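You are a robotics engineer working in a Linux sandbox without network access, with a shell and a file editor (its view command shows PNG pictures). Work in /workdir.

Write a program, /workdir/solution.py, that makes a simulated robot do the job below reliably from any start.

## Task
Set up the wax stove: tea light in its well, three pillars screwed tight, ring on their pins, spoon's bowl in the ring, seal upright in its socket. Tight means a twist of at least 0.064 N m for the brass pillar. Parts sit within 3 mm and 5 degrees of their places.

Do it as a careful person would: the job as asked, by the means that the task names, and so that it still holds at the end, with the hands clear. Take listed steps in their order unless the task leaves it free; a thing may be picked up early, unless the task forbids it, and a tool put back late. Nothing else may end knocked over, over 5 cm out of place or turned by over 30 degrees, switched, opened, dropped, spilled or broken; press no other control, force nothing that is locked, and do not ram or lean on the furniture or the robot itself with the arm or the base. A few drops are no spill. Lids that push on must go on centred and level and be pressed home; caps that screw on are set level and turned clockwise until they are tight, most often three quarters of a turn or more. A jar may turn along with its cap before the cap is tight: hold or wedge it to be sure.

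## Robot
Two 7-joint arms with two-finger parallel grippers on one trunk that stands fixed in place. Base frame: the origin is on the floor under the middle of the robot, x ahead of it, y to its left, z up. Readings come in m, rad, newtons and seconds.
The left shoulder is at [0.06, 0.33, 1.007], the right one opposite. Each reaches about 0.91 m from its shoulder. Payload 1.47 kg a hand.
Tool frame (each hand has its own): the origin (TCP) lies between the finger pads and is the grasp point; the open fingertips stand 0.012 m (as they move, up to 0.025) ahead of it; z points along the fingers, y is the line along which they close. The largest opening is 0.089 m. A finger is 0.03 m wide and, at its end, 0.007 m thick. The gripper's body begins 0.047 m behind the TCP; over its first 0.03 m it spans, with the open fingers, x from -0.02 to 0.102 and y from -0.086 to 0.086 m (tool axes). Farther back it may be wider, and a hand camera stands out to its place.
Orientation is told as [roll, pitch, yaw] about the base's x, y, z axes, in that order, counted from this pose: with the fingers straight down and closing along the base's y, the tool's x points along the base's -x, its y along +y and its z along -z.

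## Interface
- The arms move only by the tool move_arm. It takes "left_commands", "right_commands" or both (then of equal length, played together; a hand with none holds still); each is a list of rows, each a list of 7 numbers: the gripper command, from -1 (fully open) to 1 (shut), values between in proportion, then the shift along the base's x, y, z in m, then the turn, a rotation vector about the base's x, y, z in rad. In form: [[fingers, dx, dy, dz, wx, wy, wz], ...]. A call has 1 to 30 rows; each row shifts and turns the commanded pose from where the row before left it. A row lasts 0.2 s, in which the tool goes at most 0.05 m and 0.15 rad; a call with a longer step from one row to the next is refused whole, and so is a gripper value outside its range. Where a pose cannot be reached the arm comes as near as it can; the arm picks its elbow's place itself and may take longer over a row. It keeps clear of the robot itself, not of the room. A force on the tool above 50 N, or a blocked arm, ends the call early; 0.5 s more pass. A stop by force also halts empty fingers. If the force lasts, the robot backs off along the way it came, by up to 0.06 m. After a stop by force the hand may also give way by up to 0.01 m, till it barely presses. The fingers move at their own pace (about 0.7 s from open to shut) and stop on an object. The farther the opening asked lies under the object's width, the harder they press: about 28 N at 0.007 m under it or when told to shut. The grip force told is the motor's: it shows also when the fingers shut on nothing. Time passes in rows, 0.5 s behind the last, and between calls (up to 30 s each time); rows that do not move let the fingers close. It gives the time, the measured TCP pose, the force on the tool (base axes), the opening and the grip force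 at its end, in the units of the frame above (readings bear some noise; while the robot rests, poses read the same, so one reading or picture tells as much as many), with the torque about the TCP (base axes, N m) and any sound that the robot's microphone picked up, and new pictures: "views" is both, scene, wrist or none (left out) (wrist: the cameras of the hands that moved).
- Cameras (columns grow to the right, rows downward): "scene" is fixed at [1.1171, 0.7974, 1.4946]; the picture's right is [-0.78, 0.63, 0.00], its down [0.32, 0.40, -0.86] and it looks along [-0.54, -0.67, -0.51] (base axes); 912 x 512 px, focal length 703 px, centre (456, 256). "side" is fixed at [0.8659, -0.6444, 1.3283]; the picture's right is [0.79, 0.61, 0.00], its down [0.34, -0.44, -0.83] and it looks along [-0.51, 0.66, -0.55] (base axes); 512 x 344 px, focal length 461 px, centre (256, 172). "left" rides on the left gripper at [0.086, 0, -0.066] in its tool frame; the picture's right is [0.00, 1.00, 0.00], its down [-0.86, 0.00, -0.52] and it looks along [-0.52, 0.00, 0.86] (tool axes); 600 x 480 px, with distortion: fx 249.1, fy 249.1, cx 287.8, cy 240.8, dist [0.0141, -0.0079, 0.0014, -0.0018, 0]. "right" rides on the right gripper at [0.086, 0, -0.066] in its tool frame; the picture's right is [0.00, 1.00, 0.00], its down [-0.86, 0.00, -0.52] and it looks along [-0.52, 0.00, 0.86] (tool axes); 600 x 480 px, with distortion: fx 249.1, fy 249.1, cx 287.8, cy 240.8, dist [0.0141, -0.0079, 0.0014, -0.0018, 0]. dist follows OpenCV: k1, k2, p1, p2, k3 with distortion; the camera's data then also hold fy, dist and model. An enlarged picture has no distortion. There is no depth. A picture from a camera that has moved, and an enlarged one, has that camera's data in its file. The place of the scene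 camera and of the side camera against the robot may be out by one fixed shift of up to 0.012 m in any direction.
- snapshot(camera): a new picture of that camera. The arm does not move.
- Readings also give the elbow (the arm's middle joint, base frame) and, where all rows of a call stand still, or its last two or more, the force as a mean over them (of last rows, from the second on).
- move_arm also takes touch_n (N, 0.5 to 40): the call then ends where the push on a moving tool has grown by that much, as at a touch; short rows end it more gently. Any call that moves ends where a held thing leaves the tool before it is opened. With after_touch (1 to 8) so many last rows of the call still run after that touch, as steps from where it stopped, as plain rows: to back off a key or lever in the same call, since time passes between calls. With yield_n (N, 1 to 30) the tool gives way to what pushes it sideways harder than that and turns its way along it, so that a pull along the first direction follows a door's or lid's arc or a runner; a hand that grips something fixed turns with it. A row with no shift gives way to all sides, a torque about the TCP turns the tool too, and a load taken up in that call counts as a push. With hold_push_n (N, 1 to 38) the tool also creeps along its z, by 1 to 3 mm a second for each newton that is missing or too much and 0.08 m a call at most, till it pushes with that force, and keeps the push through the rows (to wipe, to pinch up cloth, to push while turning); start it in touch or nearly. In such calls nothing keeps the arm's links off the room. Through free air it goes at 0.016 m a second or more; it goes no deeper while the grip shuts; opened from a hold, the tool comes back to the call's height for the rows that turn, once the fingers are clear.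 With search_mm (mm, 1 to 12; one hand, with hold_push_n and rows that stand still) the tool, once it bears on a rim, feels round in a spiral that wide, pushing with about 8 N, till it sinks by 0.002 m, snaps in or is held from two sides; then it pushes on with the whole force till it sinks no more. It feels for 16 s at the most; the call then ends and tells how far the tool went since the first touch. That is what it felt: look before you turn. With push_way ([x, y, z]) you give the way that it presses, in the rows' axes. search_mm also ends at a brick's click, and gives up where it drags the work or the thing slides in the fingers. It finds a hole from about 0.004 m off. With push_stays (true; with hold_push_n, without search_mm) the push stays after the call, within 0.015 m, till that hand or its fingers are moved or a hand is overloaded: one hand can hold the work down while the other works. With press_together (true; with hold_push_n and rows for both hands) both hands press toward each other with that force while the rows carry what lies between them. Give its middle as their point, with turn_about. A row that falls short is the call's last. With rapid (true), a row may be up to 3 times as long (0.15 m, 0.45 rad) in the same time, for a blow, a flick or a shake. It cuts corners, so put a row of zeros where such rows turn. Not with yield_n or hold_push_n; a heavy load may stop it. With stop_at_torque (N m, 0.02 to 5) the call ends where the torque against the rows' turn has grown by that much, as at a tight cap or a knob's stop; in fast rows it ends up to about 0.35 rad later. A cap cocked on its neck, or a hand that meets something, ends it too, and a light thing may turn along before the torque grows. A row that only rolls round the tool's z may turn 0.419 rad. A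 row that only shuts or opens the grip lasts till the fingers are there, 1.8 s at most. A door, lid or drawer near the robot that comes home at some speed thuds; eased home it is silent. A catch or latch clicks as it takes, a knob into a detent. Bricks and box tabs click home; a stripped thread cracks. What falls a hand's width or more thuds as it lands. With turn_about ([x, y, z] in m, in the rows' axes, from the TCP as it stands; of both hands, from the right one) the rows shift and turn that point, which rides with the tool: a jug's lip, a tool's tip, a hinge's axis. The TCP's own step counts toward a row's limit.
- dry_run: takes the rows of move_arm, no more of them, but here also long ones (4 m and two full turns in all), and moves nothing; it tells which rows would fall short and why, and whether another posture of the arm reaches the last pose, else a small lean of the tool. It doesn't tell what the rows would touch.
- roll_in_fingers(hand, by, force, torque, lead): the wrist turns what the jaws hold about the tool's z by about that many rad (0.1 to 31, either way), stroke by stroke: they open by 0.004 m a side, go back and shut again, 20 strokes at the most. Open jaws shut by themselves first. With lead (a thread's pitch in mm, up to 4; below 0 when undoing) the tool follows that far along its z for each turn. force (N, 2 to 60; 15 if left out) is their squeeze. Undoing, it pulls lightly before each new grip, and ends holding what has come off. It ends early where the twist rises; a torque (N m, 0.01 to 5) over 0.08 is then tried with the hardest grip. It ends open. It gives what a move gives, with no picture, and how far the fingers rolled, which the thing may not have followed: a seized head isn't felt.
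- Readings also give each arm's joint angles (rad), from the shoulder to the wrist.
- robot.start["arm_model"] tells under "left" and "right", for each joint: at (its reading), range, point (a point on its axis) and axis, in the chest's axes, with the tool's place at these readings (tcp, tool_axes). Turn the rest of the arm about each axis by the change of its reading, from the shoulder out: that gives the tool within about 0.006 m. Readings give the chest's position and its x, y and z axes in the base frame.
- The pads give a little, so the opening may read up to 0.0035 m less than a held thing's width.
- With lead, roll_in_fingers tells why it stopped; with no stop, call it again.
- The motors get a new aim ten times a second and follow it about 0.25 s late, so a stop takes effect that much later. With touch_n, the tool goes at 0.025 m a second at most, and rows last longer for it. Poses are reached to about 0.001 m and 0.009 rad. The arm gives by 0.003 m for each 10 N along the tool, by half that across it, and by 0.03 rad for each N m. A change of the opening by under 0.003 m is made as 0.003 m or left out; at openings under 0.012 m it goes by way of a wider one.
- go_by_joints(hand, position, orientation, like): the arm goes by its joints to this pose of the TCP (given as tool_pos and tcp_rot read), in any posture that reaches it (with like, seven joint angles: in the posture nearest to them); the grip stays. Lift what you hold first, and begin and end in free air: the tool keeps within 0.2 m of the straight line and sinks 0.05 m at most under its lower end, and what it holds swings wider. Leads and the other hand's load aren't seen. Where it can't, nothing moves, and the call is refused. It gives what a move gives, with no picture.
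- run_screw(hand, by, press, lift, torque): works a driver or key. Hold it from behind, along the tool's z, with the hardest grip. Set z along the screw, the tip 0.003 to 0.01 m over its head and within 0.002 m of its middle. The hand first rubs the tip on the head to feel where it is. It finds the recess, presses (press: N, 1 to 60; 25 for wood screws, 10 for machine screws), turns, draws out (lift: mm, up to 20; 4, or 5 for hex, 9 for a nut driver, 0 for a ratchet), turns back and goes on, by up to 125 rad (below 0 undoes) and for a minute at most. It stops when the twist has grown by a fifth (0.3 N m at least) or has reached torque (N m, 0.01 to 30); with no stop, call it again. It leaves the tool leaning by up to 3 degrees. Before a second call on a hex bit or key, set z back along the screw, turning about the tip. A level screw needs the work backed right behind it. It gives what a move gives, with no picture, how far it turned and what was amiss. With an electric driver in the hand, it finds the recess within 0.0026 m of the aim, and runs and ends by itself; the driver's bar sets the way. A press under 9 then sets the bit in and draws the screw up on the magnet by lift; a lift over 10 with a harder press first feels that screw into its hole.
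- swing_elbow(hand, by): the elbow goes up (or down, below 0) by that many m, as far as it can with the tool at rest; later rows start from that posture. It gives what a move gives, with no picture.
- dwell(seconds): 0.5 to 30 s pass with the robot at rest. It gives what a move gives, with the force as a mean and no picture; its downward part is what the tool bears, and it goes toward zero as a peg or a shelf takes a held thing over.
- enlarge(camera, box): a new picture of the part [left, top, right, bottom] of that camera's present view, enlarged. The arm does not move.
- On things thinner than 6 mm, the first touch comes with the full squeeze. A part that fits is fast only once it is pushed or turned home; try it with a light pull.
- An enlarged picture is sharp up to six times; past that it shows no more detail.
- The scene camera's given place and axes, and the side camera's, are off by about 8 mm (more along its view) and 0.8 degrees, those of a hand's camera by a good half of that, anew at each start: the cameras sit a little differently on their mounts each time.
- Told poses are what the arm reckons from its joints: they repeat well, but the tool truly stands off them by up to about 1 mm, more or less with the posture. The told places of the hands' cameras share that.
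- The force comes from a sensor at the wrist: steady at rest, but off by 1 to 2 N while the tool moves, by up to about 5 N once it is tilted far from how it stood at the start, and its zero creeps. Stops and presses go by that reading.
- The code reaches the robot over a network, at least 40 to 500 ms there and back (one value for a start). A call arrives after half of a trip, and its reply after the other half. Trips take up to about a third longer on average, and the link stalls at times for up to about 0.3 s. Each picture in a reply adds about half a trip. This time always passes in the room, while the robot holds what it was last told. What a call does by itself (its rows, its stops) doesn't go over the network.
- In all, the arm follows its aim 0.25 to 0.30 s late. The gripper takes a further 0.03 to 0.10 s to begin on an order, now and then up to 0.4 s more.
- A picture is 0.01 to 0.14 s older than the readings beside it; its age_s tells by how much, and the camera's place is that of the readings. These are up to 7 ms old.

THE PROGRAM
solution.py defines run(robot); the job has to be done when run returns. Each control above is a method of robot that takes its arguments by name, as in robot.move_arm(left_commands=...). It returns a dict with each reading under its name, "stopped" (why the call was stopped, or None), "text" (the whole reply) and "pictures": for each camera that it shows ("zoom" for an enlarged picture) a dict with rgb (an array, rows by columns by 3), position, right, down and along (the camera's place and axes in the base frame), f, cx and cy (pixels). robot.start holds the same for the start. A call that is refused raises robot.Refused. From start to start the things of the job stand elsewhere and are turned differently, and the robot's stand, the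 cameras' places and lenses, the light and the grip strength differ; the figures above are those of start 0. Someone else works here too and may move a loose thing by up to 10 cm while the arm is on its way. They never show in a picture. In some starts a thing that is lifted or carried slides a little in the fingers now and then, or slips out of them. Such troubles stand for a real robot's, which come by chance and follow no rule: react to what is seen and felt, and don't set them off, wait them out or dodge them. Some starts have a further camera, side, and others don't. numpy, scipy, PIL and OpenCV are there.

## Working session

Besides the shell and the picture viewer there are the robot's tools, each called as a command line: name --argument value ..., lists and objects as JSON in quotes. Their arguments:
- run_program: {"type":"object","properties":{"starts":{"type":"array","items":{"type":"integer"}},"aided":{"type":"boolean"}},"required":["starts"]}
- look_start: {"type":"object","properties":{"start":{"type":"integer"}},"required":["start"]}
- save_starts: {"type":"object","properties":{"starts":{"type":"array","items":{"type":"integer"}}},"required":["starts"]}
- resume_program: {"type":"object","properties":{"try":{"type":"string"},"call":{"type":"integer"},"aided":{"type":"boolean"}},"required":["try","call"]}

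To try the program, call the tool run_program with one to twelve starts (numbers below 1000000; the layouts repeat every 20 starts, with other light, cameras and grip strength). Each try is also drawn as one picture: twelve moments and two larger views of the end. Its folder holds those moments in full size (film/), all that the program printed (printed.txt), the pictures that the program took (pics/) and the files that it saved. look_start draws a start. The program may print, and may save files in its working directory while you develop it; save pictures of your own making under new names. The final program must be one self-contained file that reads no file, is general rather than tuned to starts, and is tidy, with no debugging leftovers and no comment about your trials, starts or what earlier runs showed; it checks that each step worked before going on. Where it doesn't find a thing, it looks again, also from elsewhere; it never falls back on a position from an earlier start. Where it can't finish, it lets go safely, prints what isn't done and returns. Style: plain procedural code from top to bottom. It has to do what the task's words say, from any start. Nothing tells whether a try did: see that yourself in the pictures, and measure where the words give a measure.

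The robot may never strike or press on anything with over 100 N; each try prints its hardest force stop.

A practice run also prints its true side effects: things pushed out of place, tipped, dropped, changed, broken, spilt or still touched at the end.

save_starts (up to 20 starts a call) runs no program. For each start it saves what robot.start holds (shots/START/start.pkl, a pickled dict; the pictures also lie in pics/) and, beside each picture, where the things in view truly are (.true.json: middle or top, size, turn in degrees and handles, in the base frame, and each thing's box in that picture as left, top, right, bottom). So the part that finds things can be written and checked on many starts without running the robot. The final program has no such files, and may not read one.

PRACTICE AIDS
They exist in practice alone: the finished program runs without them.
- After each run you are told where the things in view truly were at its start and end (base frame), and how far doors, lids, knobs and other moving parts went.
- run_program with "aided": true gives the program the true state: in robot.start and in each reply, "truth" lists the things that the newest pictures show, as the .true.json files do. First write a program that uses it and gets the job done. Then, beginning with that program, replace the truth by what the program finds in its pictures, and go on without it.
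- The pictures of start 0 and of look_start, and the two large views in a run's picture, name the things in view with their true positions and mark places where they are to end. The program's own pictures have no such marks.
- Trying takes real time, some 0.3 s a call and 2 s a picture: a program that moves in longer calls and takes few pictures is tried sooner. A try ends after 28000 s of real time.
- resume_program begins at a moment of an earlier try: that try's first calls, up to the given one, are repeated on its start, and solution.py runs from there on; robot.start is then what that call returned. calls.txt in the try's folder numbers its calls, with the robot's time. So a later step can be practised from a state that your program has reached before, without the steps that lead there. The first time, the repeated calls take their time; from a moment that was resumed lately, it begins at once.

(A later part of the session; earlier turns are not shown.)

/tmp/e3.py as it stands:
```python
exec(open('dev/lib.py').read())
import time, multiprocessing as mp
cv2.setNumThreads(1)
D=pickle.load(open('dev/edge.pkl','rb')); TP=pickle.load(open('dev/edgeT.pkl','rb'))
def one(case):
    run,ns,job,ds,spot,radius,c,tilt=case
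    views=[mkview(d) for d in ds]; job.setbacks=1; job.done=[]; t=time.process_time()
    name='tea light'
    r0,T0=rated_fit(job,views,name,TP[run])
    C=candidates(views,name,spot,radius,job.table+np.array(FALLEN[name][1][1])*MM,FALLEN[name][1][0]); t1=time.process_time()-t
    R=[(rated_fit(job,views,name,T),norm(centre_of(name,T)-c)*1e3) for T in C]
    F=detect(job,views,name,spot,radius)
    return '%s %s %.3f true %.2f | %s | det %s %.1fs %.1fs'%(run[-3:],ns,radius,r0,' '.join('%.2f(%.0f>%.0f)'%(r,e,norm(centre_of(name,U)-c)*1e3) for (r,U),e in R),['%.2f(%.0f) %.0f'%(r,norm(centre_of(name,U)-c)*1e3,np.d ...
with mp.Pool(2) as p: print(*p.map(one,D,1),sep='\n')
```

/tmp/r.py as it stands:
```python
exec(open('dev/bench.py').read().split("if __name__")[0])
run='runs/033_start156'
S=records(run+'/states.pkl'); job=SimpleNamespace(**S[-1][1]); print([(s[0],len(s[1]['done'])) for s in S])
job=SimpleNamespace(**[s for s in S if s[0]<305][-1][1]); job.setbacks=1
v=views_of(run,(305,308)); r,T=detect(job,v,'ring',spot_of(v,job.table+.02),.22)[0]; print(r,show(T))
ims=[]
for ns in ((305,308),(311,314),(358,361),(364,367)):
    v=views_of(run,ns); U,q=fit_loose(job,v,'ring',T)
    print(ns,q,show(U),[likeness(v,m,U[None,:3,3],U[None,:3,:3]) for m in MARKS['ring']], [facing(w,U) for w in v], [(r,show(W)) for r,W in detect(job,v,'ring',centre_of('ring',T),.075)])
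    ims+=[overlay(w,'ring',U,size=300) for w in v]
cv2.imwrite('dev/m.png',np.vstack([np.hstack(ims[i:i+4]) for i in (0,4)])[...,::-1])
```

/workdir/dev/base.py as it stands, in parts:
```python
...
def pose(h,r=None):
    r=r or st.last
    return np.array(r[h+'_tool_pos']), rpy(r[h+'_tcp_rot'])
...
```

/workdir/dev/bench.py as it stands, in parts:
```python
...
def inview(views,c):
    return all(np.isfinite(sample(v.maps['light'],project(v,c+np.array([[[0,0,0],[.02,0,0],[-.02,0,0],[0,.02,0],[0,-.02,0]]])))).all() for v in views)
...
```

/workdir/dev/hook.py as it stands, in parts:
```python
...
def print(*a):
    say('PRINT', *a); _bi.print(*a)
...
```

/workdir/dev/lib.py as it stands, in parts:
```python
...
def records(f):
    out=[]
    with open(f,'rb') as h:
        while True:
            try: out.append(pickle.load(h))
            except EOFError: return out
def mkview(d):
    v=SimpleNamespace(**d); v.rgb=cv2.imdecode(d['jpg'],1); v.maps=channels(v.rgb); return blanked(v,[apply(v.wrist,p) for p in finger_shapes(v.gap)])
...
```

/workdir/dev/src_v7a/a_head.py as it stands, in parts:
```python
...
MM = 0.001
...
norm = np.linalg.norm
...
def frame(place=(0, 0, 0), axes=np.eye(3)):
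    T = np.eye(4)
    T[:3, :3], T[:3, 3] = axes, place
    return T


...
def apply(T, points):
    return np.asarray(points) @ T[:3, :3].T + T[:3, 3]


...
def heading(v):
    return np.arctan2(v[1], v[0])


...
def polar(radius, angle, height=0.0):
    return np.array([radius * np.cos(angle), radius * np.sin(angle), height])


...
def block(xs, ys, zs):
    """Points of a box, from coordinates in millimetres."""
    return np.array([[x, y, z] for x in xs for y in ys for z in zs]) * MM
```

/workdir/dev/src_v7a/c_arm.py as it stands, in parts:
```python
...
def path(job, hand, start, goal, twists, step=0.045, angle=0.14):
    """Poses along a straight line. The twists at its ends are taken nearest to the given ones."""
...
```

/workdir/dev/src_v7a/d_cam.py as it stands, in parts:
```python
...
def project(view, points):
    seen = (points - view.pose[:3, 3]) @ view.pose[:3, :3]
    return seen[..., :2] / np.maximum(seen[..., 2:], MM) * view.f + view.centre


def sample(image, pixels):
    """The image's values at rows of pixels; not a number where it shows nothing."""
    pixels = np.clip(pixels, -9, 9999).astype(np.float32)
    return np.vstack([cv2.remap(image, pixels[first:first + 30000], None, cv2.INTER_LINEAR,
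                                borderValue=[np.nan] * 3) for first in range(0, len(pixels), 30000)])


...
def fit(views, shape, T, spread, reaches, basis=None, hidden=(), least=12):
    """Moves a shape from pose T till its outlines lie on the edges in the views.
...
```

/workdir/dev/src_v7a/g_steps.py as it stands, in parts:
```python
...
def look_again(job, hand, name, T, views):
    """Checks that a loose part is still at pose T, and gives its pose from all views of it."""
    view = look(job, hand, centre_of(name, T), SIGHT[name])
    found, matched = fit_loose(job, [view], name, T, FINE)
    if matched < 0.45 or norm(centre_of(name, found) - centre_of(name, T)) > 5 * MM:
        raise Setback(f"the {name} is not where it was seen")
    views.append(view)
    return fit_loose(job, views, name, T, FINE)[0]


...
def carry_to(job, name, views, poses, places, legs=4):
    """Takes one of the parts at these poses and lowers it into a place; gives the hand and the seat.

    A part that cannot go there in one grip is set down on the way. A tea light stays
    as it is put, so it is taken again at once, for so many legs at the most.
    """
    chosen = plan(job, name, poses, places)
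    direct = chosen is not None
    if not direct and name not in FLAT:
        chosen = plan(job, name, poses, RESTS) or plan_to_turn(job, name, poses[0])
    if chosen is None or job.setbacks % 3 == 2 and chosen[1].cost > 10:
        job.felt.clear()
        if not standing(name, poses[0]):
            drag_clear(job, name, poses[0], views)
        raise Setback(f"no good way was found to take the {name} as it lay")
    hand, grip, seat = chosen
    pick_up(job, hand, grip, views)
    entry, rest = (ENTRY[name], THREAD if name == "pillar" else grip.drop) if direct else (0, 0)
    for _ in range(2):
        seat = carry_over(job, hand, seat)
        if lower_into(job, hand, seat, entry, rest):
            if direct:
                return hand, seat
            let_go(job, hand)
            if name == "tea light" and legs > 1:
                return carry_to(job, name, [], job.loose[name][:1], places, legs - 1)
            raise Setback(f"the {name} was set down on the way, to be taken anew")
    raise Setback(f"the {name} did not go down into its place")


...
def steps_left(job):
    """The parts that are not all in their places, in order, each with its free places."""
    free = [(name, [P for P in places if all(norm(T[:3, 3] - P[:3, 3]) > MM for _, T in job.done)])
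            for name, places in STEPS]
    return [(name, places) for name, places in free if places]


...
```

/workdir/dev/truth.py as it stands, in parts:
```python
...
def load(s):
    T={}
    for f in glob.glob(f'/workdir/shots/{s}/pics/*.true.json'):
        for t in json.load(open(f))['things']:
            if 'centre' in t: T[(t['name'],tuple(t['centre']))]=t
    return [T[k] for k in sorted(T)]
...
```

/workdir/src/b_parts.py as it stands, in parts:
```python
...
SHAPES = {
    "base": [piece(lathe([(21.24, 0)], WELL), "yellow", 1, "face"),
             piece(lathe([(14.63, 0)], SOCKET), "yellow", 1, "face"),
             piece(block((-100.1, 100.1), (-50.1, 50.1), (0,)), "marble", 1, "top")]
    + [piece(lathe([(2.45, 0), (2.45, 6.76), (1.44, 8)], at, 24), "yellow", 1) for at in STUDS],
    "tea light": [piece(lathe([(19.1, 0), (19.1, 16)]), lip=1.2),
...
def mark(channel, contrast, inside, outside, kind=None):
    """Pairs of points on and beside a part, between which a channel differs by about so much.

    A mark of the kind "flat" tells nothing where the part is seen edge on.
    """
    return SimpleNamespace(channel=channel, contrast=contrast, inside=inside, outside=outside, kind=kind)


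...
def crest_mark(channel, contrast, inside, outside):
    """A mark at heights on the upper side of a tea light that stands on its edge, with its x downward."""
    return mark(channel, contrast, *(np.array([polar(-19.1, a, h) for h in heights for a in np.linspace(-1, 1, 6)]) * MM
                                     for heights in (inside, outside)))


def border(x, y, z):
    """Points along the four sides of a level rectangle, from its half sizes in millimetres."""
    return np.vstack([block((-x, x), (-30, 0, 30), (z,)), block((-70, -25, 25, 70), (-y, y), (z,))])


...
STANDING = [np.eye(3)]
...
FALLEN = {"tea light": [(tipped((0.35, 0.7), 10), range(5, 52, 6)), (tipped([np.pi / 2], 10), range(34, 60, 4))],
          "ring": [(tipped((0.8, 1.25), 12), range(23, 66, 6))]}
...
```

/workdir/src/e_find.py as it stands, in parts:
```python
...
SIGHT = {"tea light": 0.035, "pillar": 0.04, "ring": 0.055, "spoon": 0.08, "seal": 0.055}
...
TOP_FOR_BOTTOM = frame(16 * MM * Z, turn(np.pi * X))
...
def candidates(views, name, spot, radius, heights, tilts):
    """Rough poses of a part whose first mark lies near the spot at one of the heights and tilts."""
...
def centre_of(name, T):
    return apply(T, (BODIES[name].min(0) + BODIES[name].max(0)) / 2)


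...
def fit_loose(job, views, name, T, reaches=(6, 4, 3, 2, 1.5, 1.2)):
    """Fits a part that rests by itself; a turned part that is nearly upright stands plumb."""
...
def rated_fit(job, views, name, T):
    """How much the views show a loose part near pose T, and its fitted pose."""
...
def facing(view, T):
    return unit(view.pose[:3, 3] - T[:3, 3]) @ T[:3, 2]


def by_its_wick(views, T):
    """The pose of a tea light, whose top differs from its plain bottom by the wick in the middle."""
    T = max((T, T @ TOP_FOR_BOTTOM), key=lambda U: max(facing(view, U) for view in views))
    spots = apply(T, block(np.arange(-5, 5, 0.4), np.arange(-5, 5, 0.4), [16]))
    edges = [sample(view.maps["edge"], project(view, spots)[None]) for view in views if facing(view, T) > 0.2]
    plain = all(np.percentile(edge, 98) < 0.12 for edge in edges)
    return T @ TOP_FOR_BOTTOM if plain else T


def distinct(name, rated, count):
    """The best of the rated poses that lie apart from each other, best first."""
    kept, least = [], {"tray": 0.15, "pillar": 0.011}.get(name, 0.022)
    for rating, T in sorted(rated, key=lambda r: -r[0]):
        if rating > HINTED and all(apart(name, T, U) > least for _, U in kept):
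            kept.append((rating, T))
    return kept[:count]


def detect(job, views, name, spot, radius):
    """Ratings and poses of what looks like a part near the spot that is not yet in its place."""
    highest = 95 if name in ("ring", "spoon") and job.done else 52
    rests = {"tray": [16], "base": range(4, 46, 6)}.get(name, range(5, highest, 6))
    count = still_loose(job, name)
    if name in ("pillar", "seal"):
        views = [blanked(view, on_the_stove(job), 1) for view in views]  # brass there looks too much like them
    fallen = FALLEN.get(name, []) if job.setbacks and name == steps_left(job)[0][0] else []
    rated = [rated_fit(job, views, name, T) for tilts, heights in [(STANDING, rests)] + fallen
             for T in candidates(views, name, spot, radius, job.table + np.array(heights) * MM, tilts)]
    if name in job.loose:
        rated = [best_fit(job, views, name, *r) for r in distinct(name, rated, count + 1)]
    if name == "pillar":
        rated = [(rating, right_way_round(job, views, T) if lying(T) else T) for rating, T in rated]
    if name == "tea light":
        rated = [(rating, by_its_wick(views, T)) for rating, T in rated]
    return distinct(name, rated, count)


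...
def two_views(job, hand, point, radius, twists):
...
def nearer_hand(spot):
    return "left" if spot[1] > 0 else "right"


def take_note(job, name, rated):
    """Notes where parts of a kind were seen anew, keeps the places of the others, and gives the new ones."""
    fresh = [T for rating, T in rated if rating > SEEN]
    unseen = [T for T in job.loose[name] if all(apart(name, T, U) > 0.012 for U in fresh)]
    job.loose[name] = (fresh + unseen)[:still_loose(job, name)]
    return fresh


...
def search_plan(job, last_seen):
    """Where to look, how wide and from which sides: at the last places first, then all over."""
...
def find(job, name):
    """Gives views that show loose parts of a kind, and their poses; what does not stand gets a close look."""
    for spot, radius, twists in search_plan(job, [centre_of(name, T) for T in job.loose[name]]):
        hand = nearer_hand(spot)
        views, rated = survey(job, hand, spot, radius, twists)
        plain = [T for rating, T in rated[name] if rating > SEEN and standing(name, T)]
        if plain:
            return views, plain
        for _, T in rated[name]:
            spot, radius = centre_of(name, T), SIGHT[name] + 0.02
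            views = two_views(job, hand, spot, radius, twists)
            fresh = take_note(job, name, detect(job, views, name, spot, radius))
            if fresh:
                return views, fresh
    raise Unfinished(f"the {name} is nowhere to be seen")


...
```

View /workdir/dev/m.png

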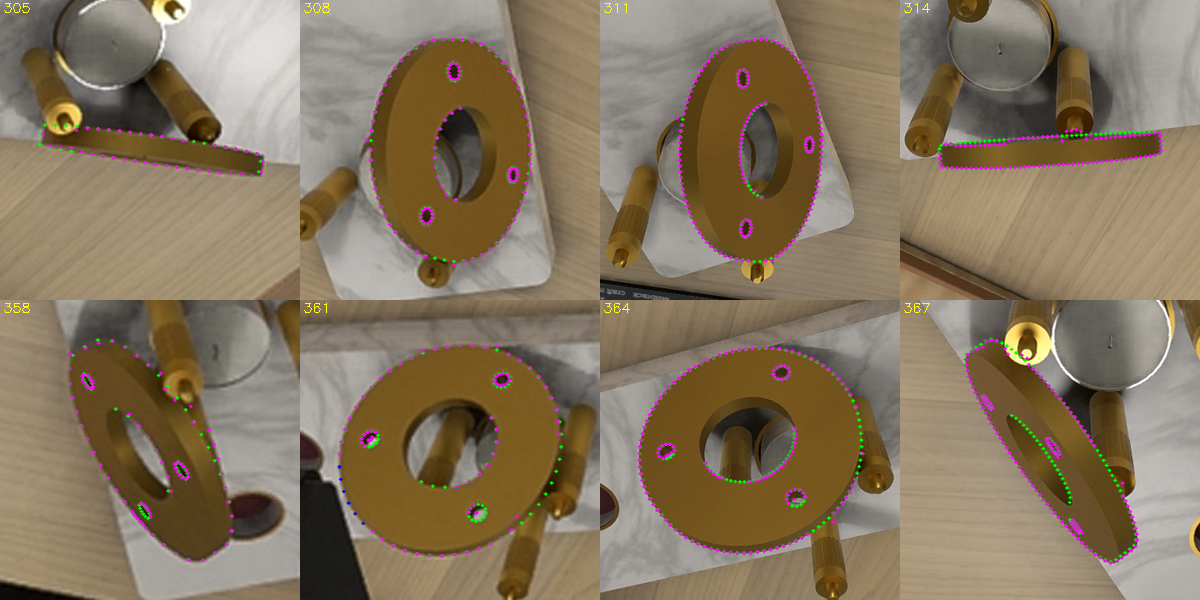

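```bash
cd /workdir; python3 - <<'E'
p='src/e_find.py'; s=open(p).read()
old=s[s.index('    fallen = FALLEN.get'):s.index('    if name in job.loose:\n        rated = [best_fit')]
new='''    guesses, searches = [], [(STANDING, rests)]
    if job.setbacks and name in dict(steps_left(job)[:1]):
        guesses, searches = list(job.loose[name]), searches + FALLEN.get(name, [])
    for tilts, heights in searches:
        guesses += candidates(views, name, spot, radius, job.table + np.array(heights) * MM, tilts)
    rated = [rated_fit(job, views, name, T) for T in guesses]
'''
s=s.replace(old,new)
s=s.replace('''    for spot, radius, twists in search_plan(job, [centre_of(name, T) for T in job.loose[name]]):
''','''    for T in filter(lying, job.loose[name] if name == "tea light" else []):  # on marble it hardly stands out
        views = two_views(job, nearer_hand(T[:3, 3]), centre_of(name, T), SIGHT[name] + 0.02, (1.0, 2.7))
        T, matched = fit_loose(job, views, name, T)
        if matched > 0.55:
            return views, take_note(job, name, [(matched, T)])
    for spot, radius, twists in search_plan(job, [centre_of(name, T) for T in job.loose[name]]):
''')
open(p,'w').write(s)
p='src/g_steps.py'; s=open(p).read()
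s=s.replace('''    if matched < 0.45 or norm(centre_of(name, found) - centre_of(name, T)) > 5 * MM:
''','''    shift = (centre_of(name, found) - centre_of(name, T)) @ view.pose[:3, :2]
    if matched < 0.45 or norm(shift) > 5 * MM:
''')
s=s.replace("return carry_to(job, name, [], job.loose[name][:1], places, legs - 1)","return carry_to(job, name, *find(job, name), places, legs - 1)")
open(p,'w').write(s)
E
cat > /tmp/w.py <<'E'
exec(open('dev/lib.py').read())
D=pickle.load(open('dev/edge.pkl','rb')); TP=pickle.load(open('dev/edgeT.pkl','rb'))
for run,ns,job,ds,spot,radius,c,tilt in D:
    views=[mkview(d) for d in ds]; job.done=[]
    T,q=fit_loose(job,views,'tea light',TP[run]); U=by_its_wick(views,T)
    T=max((T, T @ TOP_FOR_BOTTOM), key=lambda U: max(facing(view, U) for view in views))
    spots = apply(T, block(np.arange(-5, 5, 0.4), np.arange(-5, 5, 0.4), [16]))
    print(run[-3:],ns,radius,'q %.2f'%q,'head %.0f'%np.degrees(heading(U[:3,2])),'seen face %.0f'%np.degrees(heading(T[:3,2])),['%.2f:%.2f'%(facing(v,T),np.percentile(sample(v.maps['edge'],project(v,spots)[None]),98)) for v in views if facing(v,T)>.1])
E
python3 /tmp/w.py; python3 dev/b5.py
```

```text
158 (132, 135) 0.16 q 0.70 head 115 seen face -65 ['0.61:0.06']
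158 (144, 147) 0.22 q 0.72 head 115 seen face 115 ['0.52:0.22', '0.33:0.22']
158 (150, 153) 0.055 q 0.78 head 114 seen face 114 ['0.14:0.65', '0.20:0.30']
158 (156, 159) 0.22 q 0.79 head -65 seen face -65 ['0.21:0.33', '0.16:0.71']
158 (162, 165) 0.055 q 0.74 head -66 seen face 114 ['0.14:0.54', '0.19:0.33']
158 (174, 177) 0.055 q 0.76 head 114 seen face 114 ['0.11:0.92', '0.20:0.53']
158 (222, 225) 0.22 q 0.81 head -66 seen face -66 ['0.36:0.16']
158 (228, 231) 0.055 q 0.69 head 114 seen face -66 ['0.69:0.05', '0.48:0.05']
158 (234, 237) 0.22 q 0.67 head 116 seen face -64 ['0.70:0.07', '0.77:0.07']
158 (240, 243) 0.055 q 0.69 head 114 seen face -66 ['0.68:0.06', '0.47:0.06']
158 (246, 249) 0.22 q 0.74 head 114 seen face -66 ['0.71:0.03', '0.56:0.09']
158 (252, 255) 0.055 q 0.70 head 114 seen face -66 ['0.69:0.05', '0.47:0.05']
158 (259, 262) 0.22 q 0.78 head 114 seen face 114 ['0.29:nan', '0.66:nan']
162 (92, 95) 0.22 q 0.70 head -73 seen face 107 ['0.33:0.11']
162 (105, 108) 0.22 q 0.87 head -73 seen face 107 ['0.42:0.02']
162 (117, 120) 0.22 q 0.77 head -73 seen face -73 ['0.24:0.47']
162 (181, 184) 0.22 q 0.75 head -72 seen face -72 ['0.22:0.32', '0.52:0.20']
162 (194, 197) 0.22 q 0.82 head -72 seen face 108 ['0.44:0.03', '0.75:0.04']
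162 (206, 209) 0.22 q 0.75 head -73 seen face 107 ['0.15:0.53', '0.55:0.02']
141 (118, 121) 0.16 q 0.81 head -137 seen face -137 ['0.38:0.14']
141 (124, 127) 0.055 q 0.68 head -137 seen face -137 ['0.48:0.30', '0.19:0.33']
141 (130, 133) 0.16 q 0.74 head -137 seen face -137 ['0.41:0.25']
120 80 old [0.   0.   0.32] new [0.63 0.66 0.72] err [1.4 2.4 3.7] tilted []
('015_start61', (28, 31), 0.22, 0.0, 0.35, 573.5, 8)
('026_start119', (26, 29), 0.22, 0.25, 0.32, 535.4, 0)
('029_start128', (25, 28), 0.22, 0.0, 0.32, 404.4, 13)
('029_start139', (25, 28), 0.22, 0.28, 0.32, 531.9, 6)
('015_start57', (25, 28), 0.22, 0.0, 0.31, 465.7, 10)
('026_start108', (25, 28), 0.22, 0.24, 0.3, 467.0, 8)
('026_start111', (26, 29), 0.22, 0.24, 0.29, 429.2, 0)
('026_start113', (26, 29), 0.22, 0.0, 0.29, 525.7, 0)
('029_start125', (25, 28), 0.22, 0.0, 0.29, 451.8, 12)
('015_start53', (26, 29), 0.22, 0.0, 0.28, 522.4, 0)
('016_start101', (28, 31), 0.22, 0.0, 0.28, 572.6, 0)
('015_start56', (25, 28), 0.22, 0.0, 0.27, 494.7, 0)
```

```bash
cd /workdir; cat > /tmp/w2.py <<'E'
exec(open('dev/bench.py').read().split("if __name__")[0])
import multiprocessing as mp
cv2.setNumThreads(1)
def one(run):
    if not os.path.exists(run+'/views.pkl'): return []
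    R={d['n']:d for d in records(run+'/views.pkl')}; out=[]; seen=set()
    for l in open(run+'/dbg.txt'):
        m=re.search(r'(detect|fit) tea light \[(\d+), (\d+)\]',l)
        if not m or (m[2],m[3]) in seen or len(out)>10: continue
        seen.add((m[2],m[3])); ds=[R[int(m[2])],R[int(m[3])]]
        tt=[[t for t in d['truth'] or [] if t['name']=='tea light' and 'centre' in t] for d in ds]
        if not all(tt): continue
        t=tt[0][0]
        if 8<t['tilt']<172: continue
        views=[mkview(d) for d in ds]; c=np.array(t['centre'])
        if not inview(views,c+8*MM*Z): continue
        T,q=fit(views,SHAPES['tea light'],frame(c-8*MM*Z),[.003]*3+[.02]*3,(3,2,1.5,1.2))
        if not q>.4: continue
        spots = apply(T, block(np.arange(-5, 5, 0.4), np.arange(-5, 5, 0.4), [16]))
        e=[float(np.percentile(sample(v.maps['edge'],project(v,spots)[None]),98)) for v in sorted(views,key=lambda v:-facing(v,T))]
        out.append((run[5:],m[1],int(m[2]),t['tilt']>90,round(views[0].f/norm(views[0].pose[:3,3]-c)/1000,1),*np.round(e,3).tolist()))
    return out
runs=[r for p in ('026','029','031','033') for r in sorted(glob.glob('runs/%s_*'%p))]
with mp.Pool(2) as p: L=[x for o in p.map(one,runs,1) for x in o]
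up=[x for x in L if not x[3]]; dn=[x for x in L if x[3]]
print(len(up),len(dn))
print('upright lowest best-view',*sorted(up,key=lambda x:x[5])[:8],sep='\n')
print('upright lowest max',*sorted(up,key=lambda x:max(x[5:]))[:5],sep='\n')
print('bottom highest',*sorted(dn,key=lambda x:-max(x[5:]))[:8],sep='\n')
E
python3 /tmp/w2.py
```

```text
234 21
upright lowest best-view
('029_start124', 'detect', 47, False, np.float64(1.0), 0.138, 0.162)
('033_start161', 'detect', 49, False, np.float64(1.1), 0.151, 0.176)
('031_start149', 'detect', 47, False, np.float64(1.0), 0.154, 0.161)
('033_start157', 'detect', 49, False, np.float64(1.0), 0.16, 0.22)
('026_start118', 'detect', 49, False, np.float64(0.9), 0.162, 0.161)
('031_start140', 'detect', 47, False, np.float64(1.0), 0.173, 0.071)
('026_start113', 'detect', 48, False, np.float64(0.9), 0.175, 0.158)
('029_start127', 'detect', 47, False, np.float64(1.0), 0.177, 0.141)
upright lowest max
('031_start149', 'detect', 47, False, np.float64(1.0), 0.154, 0.161)
('026_start118', 'detect', 49, False, np.float64(0.9), 0.162, 0.161)
('029_start124', 'detect', 47, False, np.float64(1.0), 0.138, 0.162)
('031_start140', 'detect', 47, False, np.float64(1.0), 0.173, 0.071)
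('026_start113', 'detect', 48, False, np.float64(0.9), 0.175, 0.158)
bottom highest
('033_start154', 'detect', 77, True, np.float64(1.5), 0.078, 0.025)
('033_start158', 'detect', 79, True, np.float64(1.3), 0.068, 0.035)
('033_start158', 'detect', 85, True, np.float64(4.4), 0.049, 0.019)
('033_start159', 'detect', 127, True, np.float64(1.5), 0.047, 0.045)
('033_start159', 'detect', 104, True, np.float64(1.4), 0.025, 0.044)
('033_start159', 'detect', 159, True, np.float64(4.3), 0.043, 0.018)
('033_start154', 'detect', 101, True, np.float64(1.6), 0.041, 0.025)
('033_start159', 'detect', 153, True, np.float64(1.4), 0.037, 0.02)
```

```bash
cd /workdir; python3 - <<'E'
p='src/e_find.py'; s=open(p).read()
old=s[s.index('    T = max((T, T @ TOP_FOR_BOTTOM), key'):s.index('\n\ndef distinct')]
new='''    view, T = max(product(views, (T, T @ TOP_FOR_BOTTOM)), key=lambda pair: facing(*pair))
    spots = apply(T, block(np.arange(-5, 5, 0.4), np.arange(-5, 5, 0.4), [16]))
    plain = np.percentile(sample(view.maps["edge"], project(view, spots)[None]), 98) < 0.11
    return T @ TOP_FOR_BOTTOM if plain else T
'''
s=s.replace(old,new)
open(p,'w').write(s)
E
python3 /tmp/w.py | cut -c1-50 | awk '{printf "%s %s%s %s %s | ", $1,$2,$3,$4,$8} END{print ""}'; python3 /tmp/r.py | cut -c1-60,200-; sed -i 's/job.setbacks=1$/job.setbacks=1/' /tmp/r.py; dev/build.sh final; python3 dev/unused.py; awk 'length>118{print FILENAME": "FNR": "length}' solution.py; cat dev/solution_v6_clean.py | awk '{if(length>m)m=length}END{print m}'; grep -n "PROPPED" -r src
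```

```text
158 (132,135) 0.16 115 | 158 (144,147) 0.22 115 | 158 (150,153) 0.055 114 | 158 (156,159) 0.22 -65 | 158 (162,165) 0.055 114 | 158 (174,177) 0.055 114 | 158 (222,225) 0.22 -66 | 158 (228,231) 0.055 114 | 158 (234,237) 0.22 116 | 158 (240,243) 0.055 114 | 158 (246,249) 0.22 114 | 158 (252,255) 0.055 114 | 158 (259,262) 0.22 114 | 162 (92,95) 0.22 107 | 162 (105,108) 0.22 -73 | 162 (117,120) 0.22 -73 | 162 (181,184) 0.22 -72 | 162 (194,197) 0.22 -72 | 162 (206,209) 0.22 -73 | 141 (118,121) 0.16 -137 | 141 (124,127) 0.055 -137 | 141 (130,133) 0.16 -137 | 
[(50, 0), (75, 0), (122, 1), (172, 2), (217, 3), (264, 4), (
0.6480707261795388 [479.6  148.19 813.03] ax [-24.02  44.14]
(305, 308) 0.9342105263157895 [479.59 148.2  813.02] ax [-23.float64(0.6480707261795388), '[479.6  148.19 813.06] ax [-24.02  44.14] yaw -136.7')]
(311, 314) 0.8814229249011858 [479.13 148.18 813.99] ax [-23p.float64(0.27400962878832563), '[479.15 148.17 813.99] ax [-23.81  44.07] yaw 159.0')]
(358, 361) 0.8 [479.93 147.62 814.61] ax [-23.98  44.01] yaw1016801868), '[479.94 147.6  814.57] ax [-23.75  44.16] yaw 116.6')]
(364, 367) 0.819078947368421 [479.74 147.6  813.81] ax [-23.loat64(0.4539666300578823), '[479.75 147.58 813.78] ax [-23.86  44.12] yaw -136.6')]
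1578 solution.py
unused set()
within_reach unused local {None}
long lines [(178, 120)]
solution.py: 178: 120
115
```

```bash
cd /workdir; python3 - <<'E'
p='src/b_parts.py'; s=open(p).read()
old=s[s.index('    return mark(channel, contrast, *(np.array([polar(-19.1'):s.index('\n\ndef border')]
new='''    arcs = [[polar(-19.1, a, h) for h in heights for a in np.linspace(-1, 1, 6)] for heights in (inside, outside)]
    return mark(channel, contrast, *np.array(arcs) * MM)
'''
open(p,'w').write(s.replace(old,new))
E
dev/build.sh final; python3 dev/unused.py; python3 /tmp/e3.py | tail -4 | cut -c1-40,100-; cp -r src dev/src_v7b; dev/build.sh dev/drop2.py
```

```text
1578 solution.py
unused set()
within_reach unused local {None}
long lines []
162 (206, 209) 0.220 true 0.65 | 0.67(3>det ['0.74(1) 87'] 4.2s 19.3s
141 (118, 121) 0.160 true 0.61 | 0.61(3>t ['0.61(0) 94'] 1.4s 6.6s
141 (124, 127) 0.055 true 0.57 | 0.58(4>0.62(1) 90'] 0.2s 1.5s
141 (130, 133) 0.160 true 0.50 | 0.50(2>det ['0.50(1) 92'] 1.3s 6.4s
1684 solution.py
```

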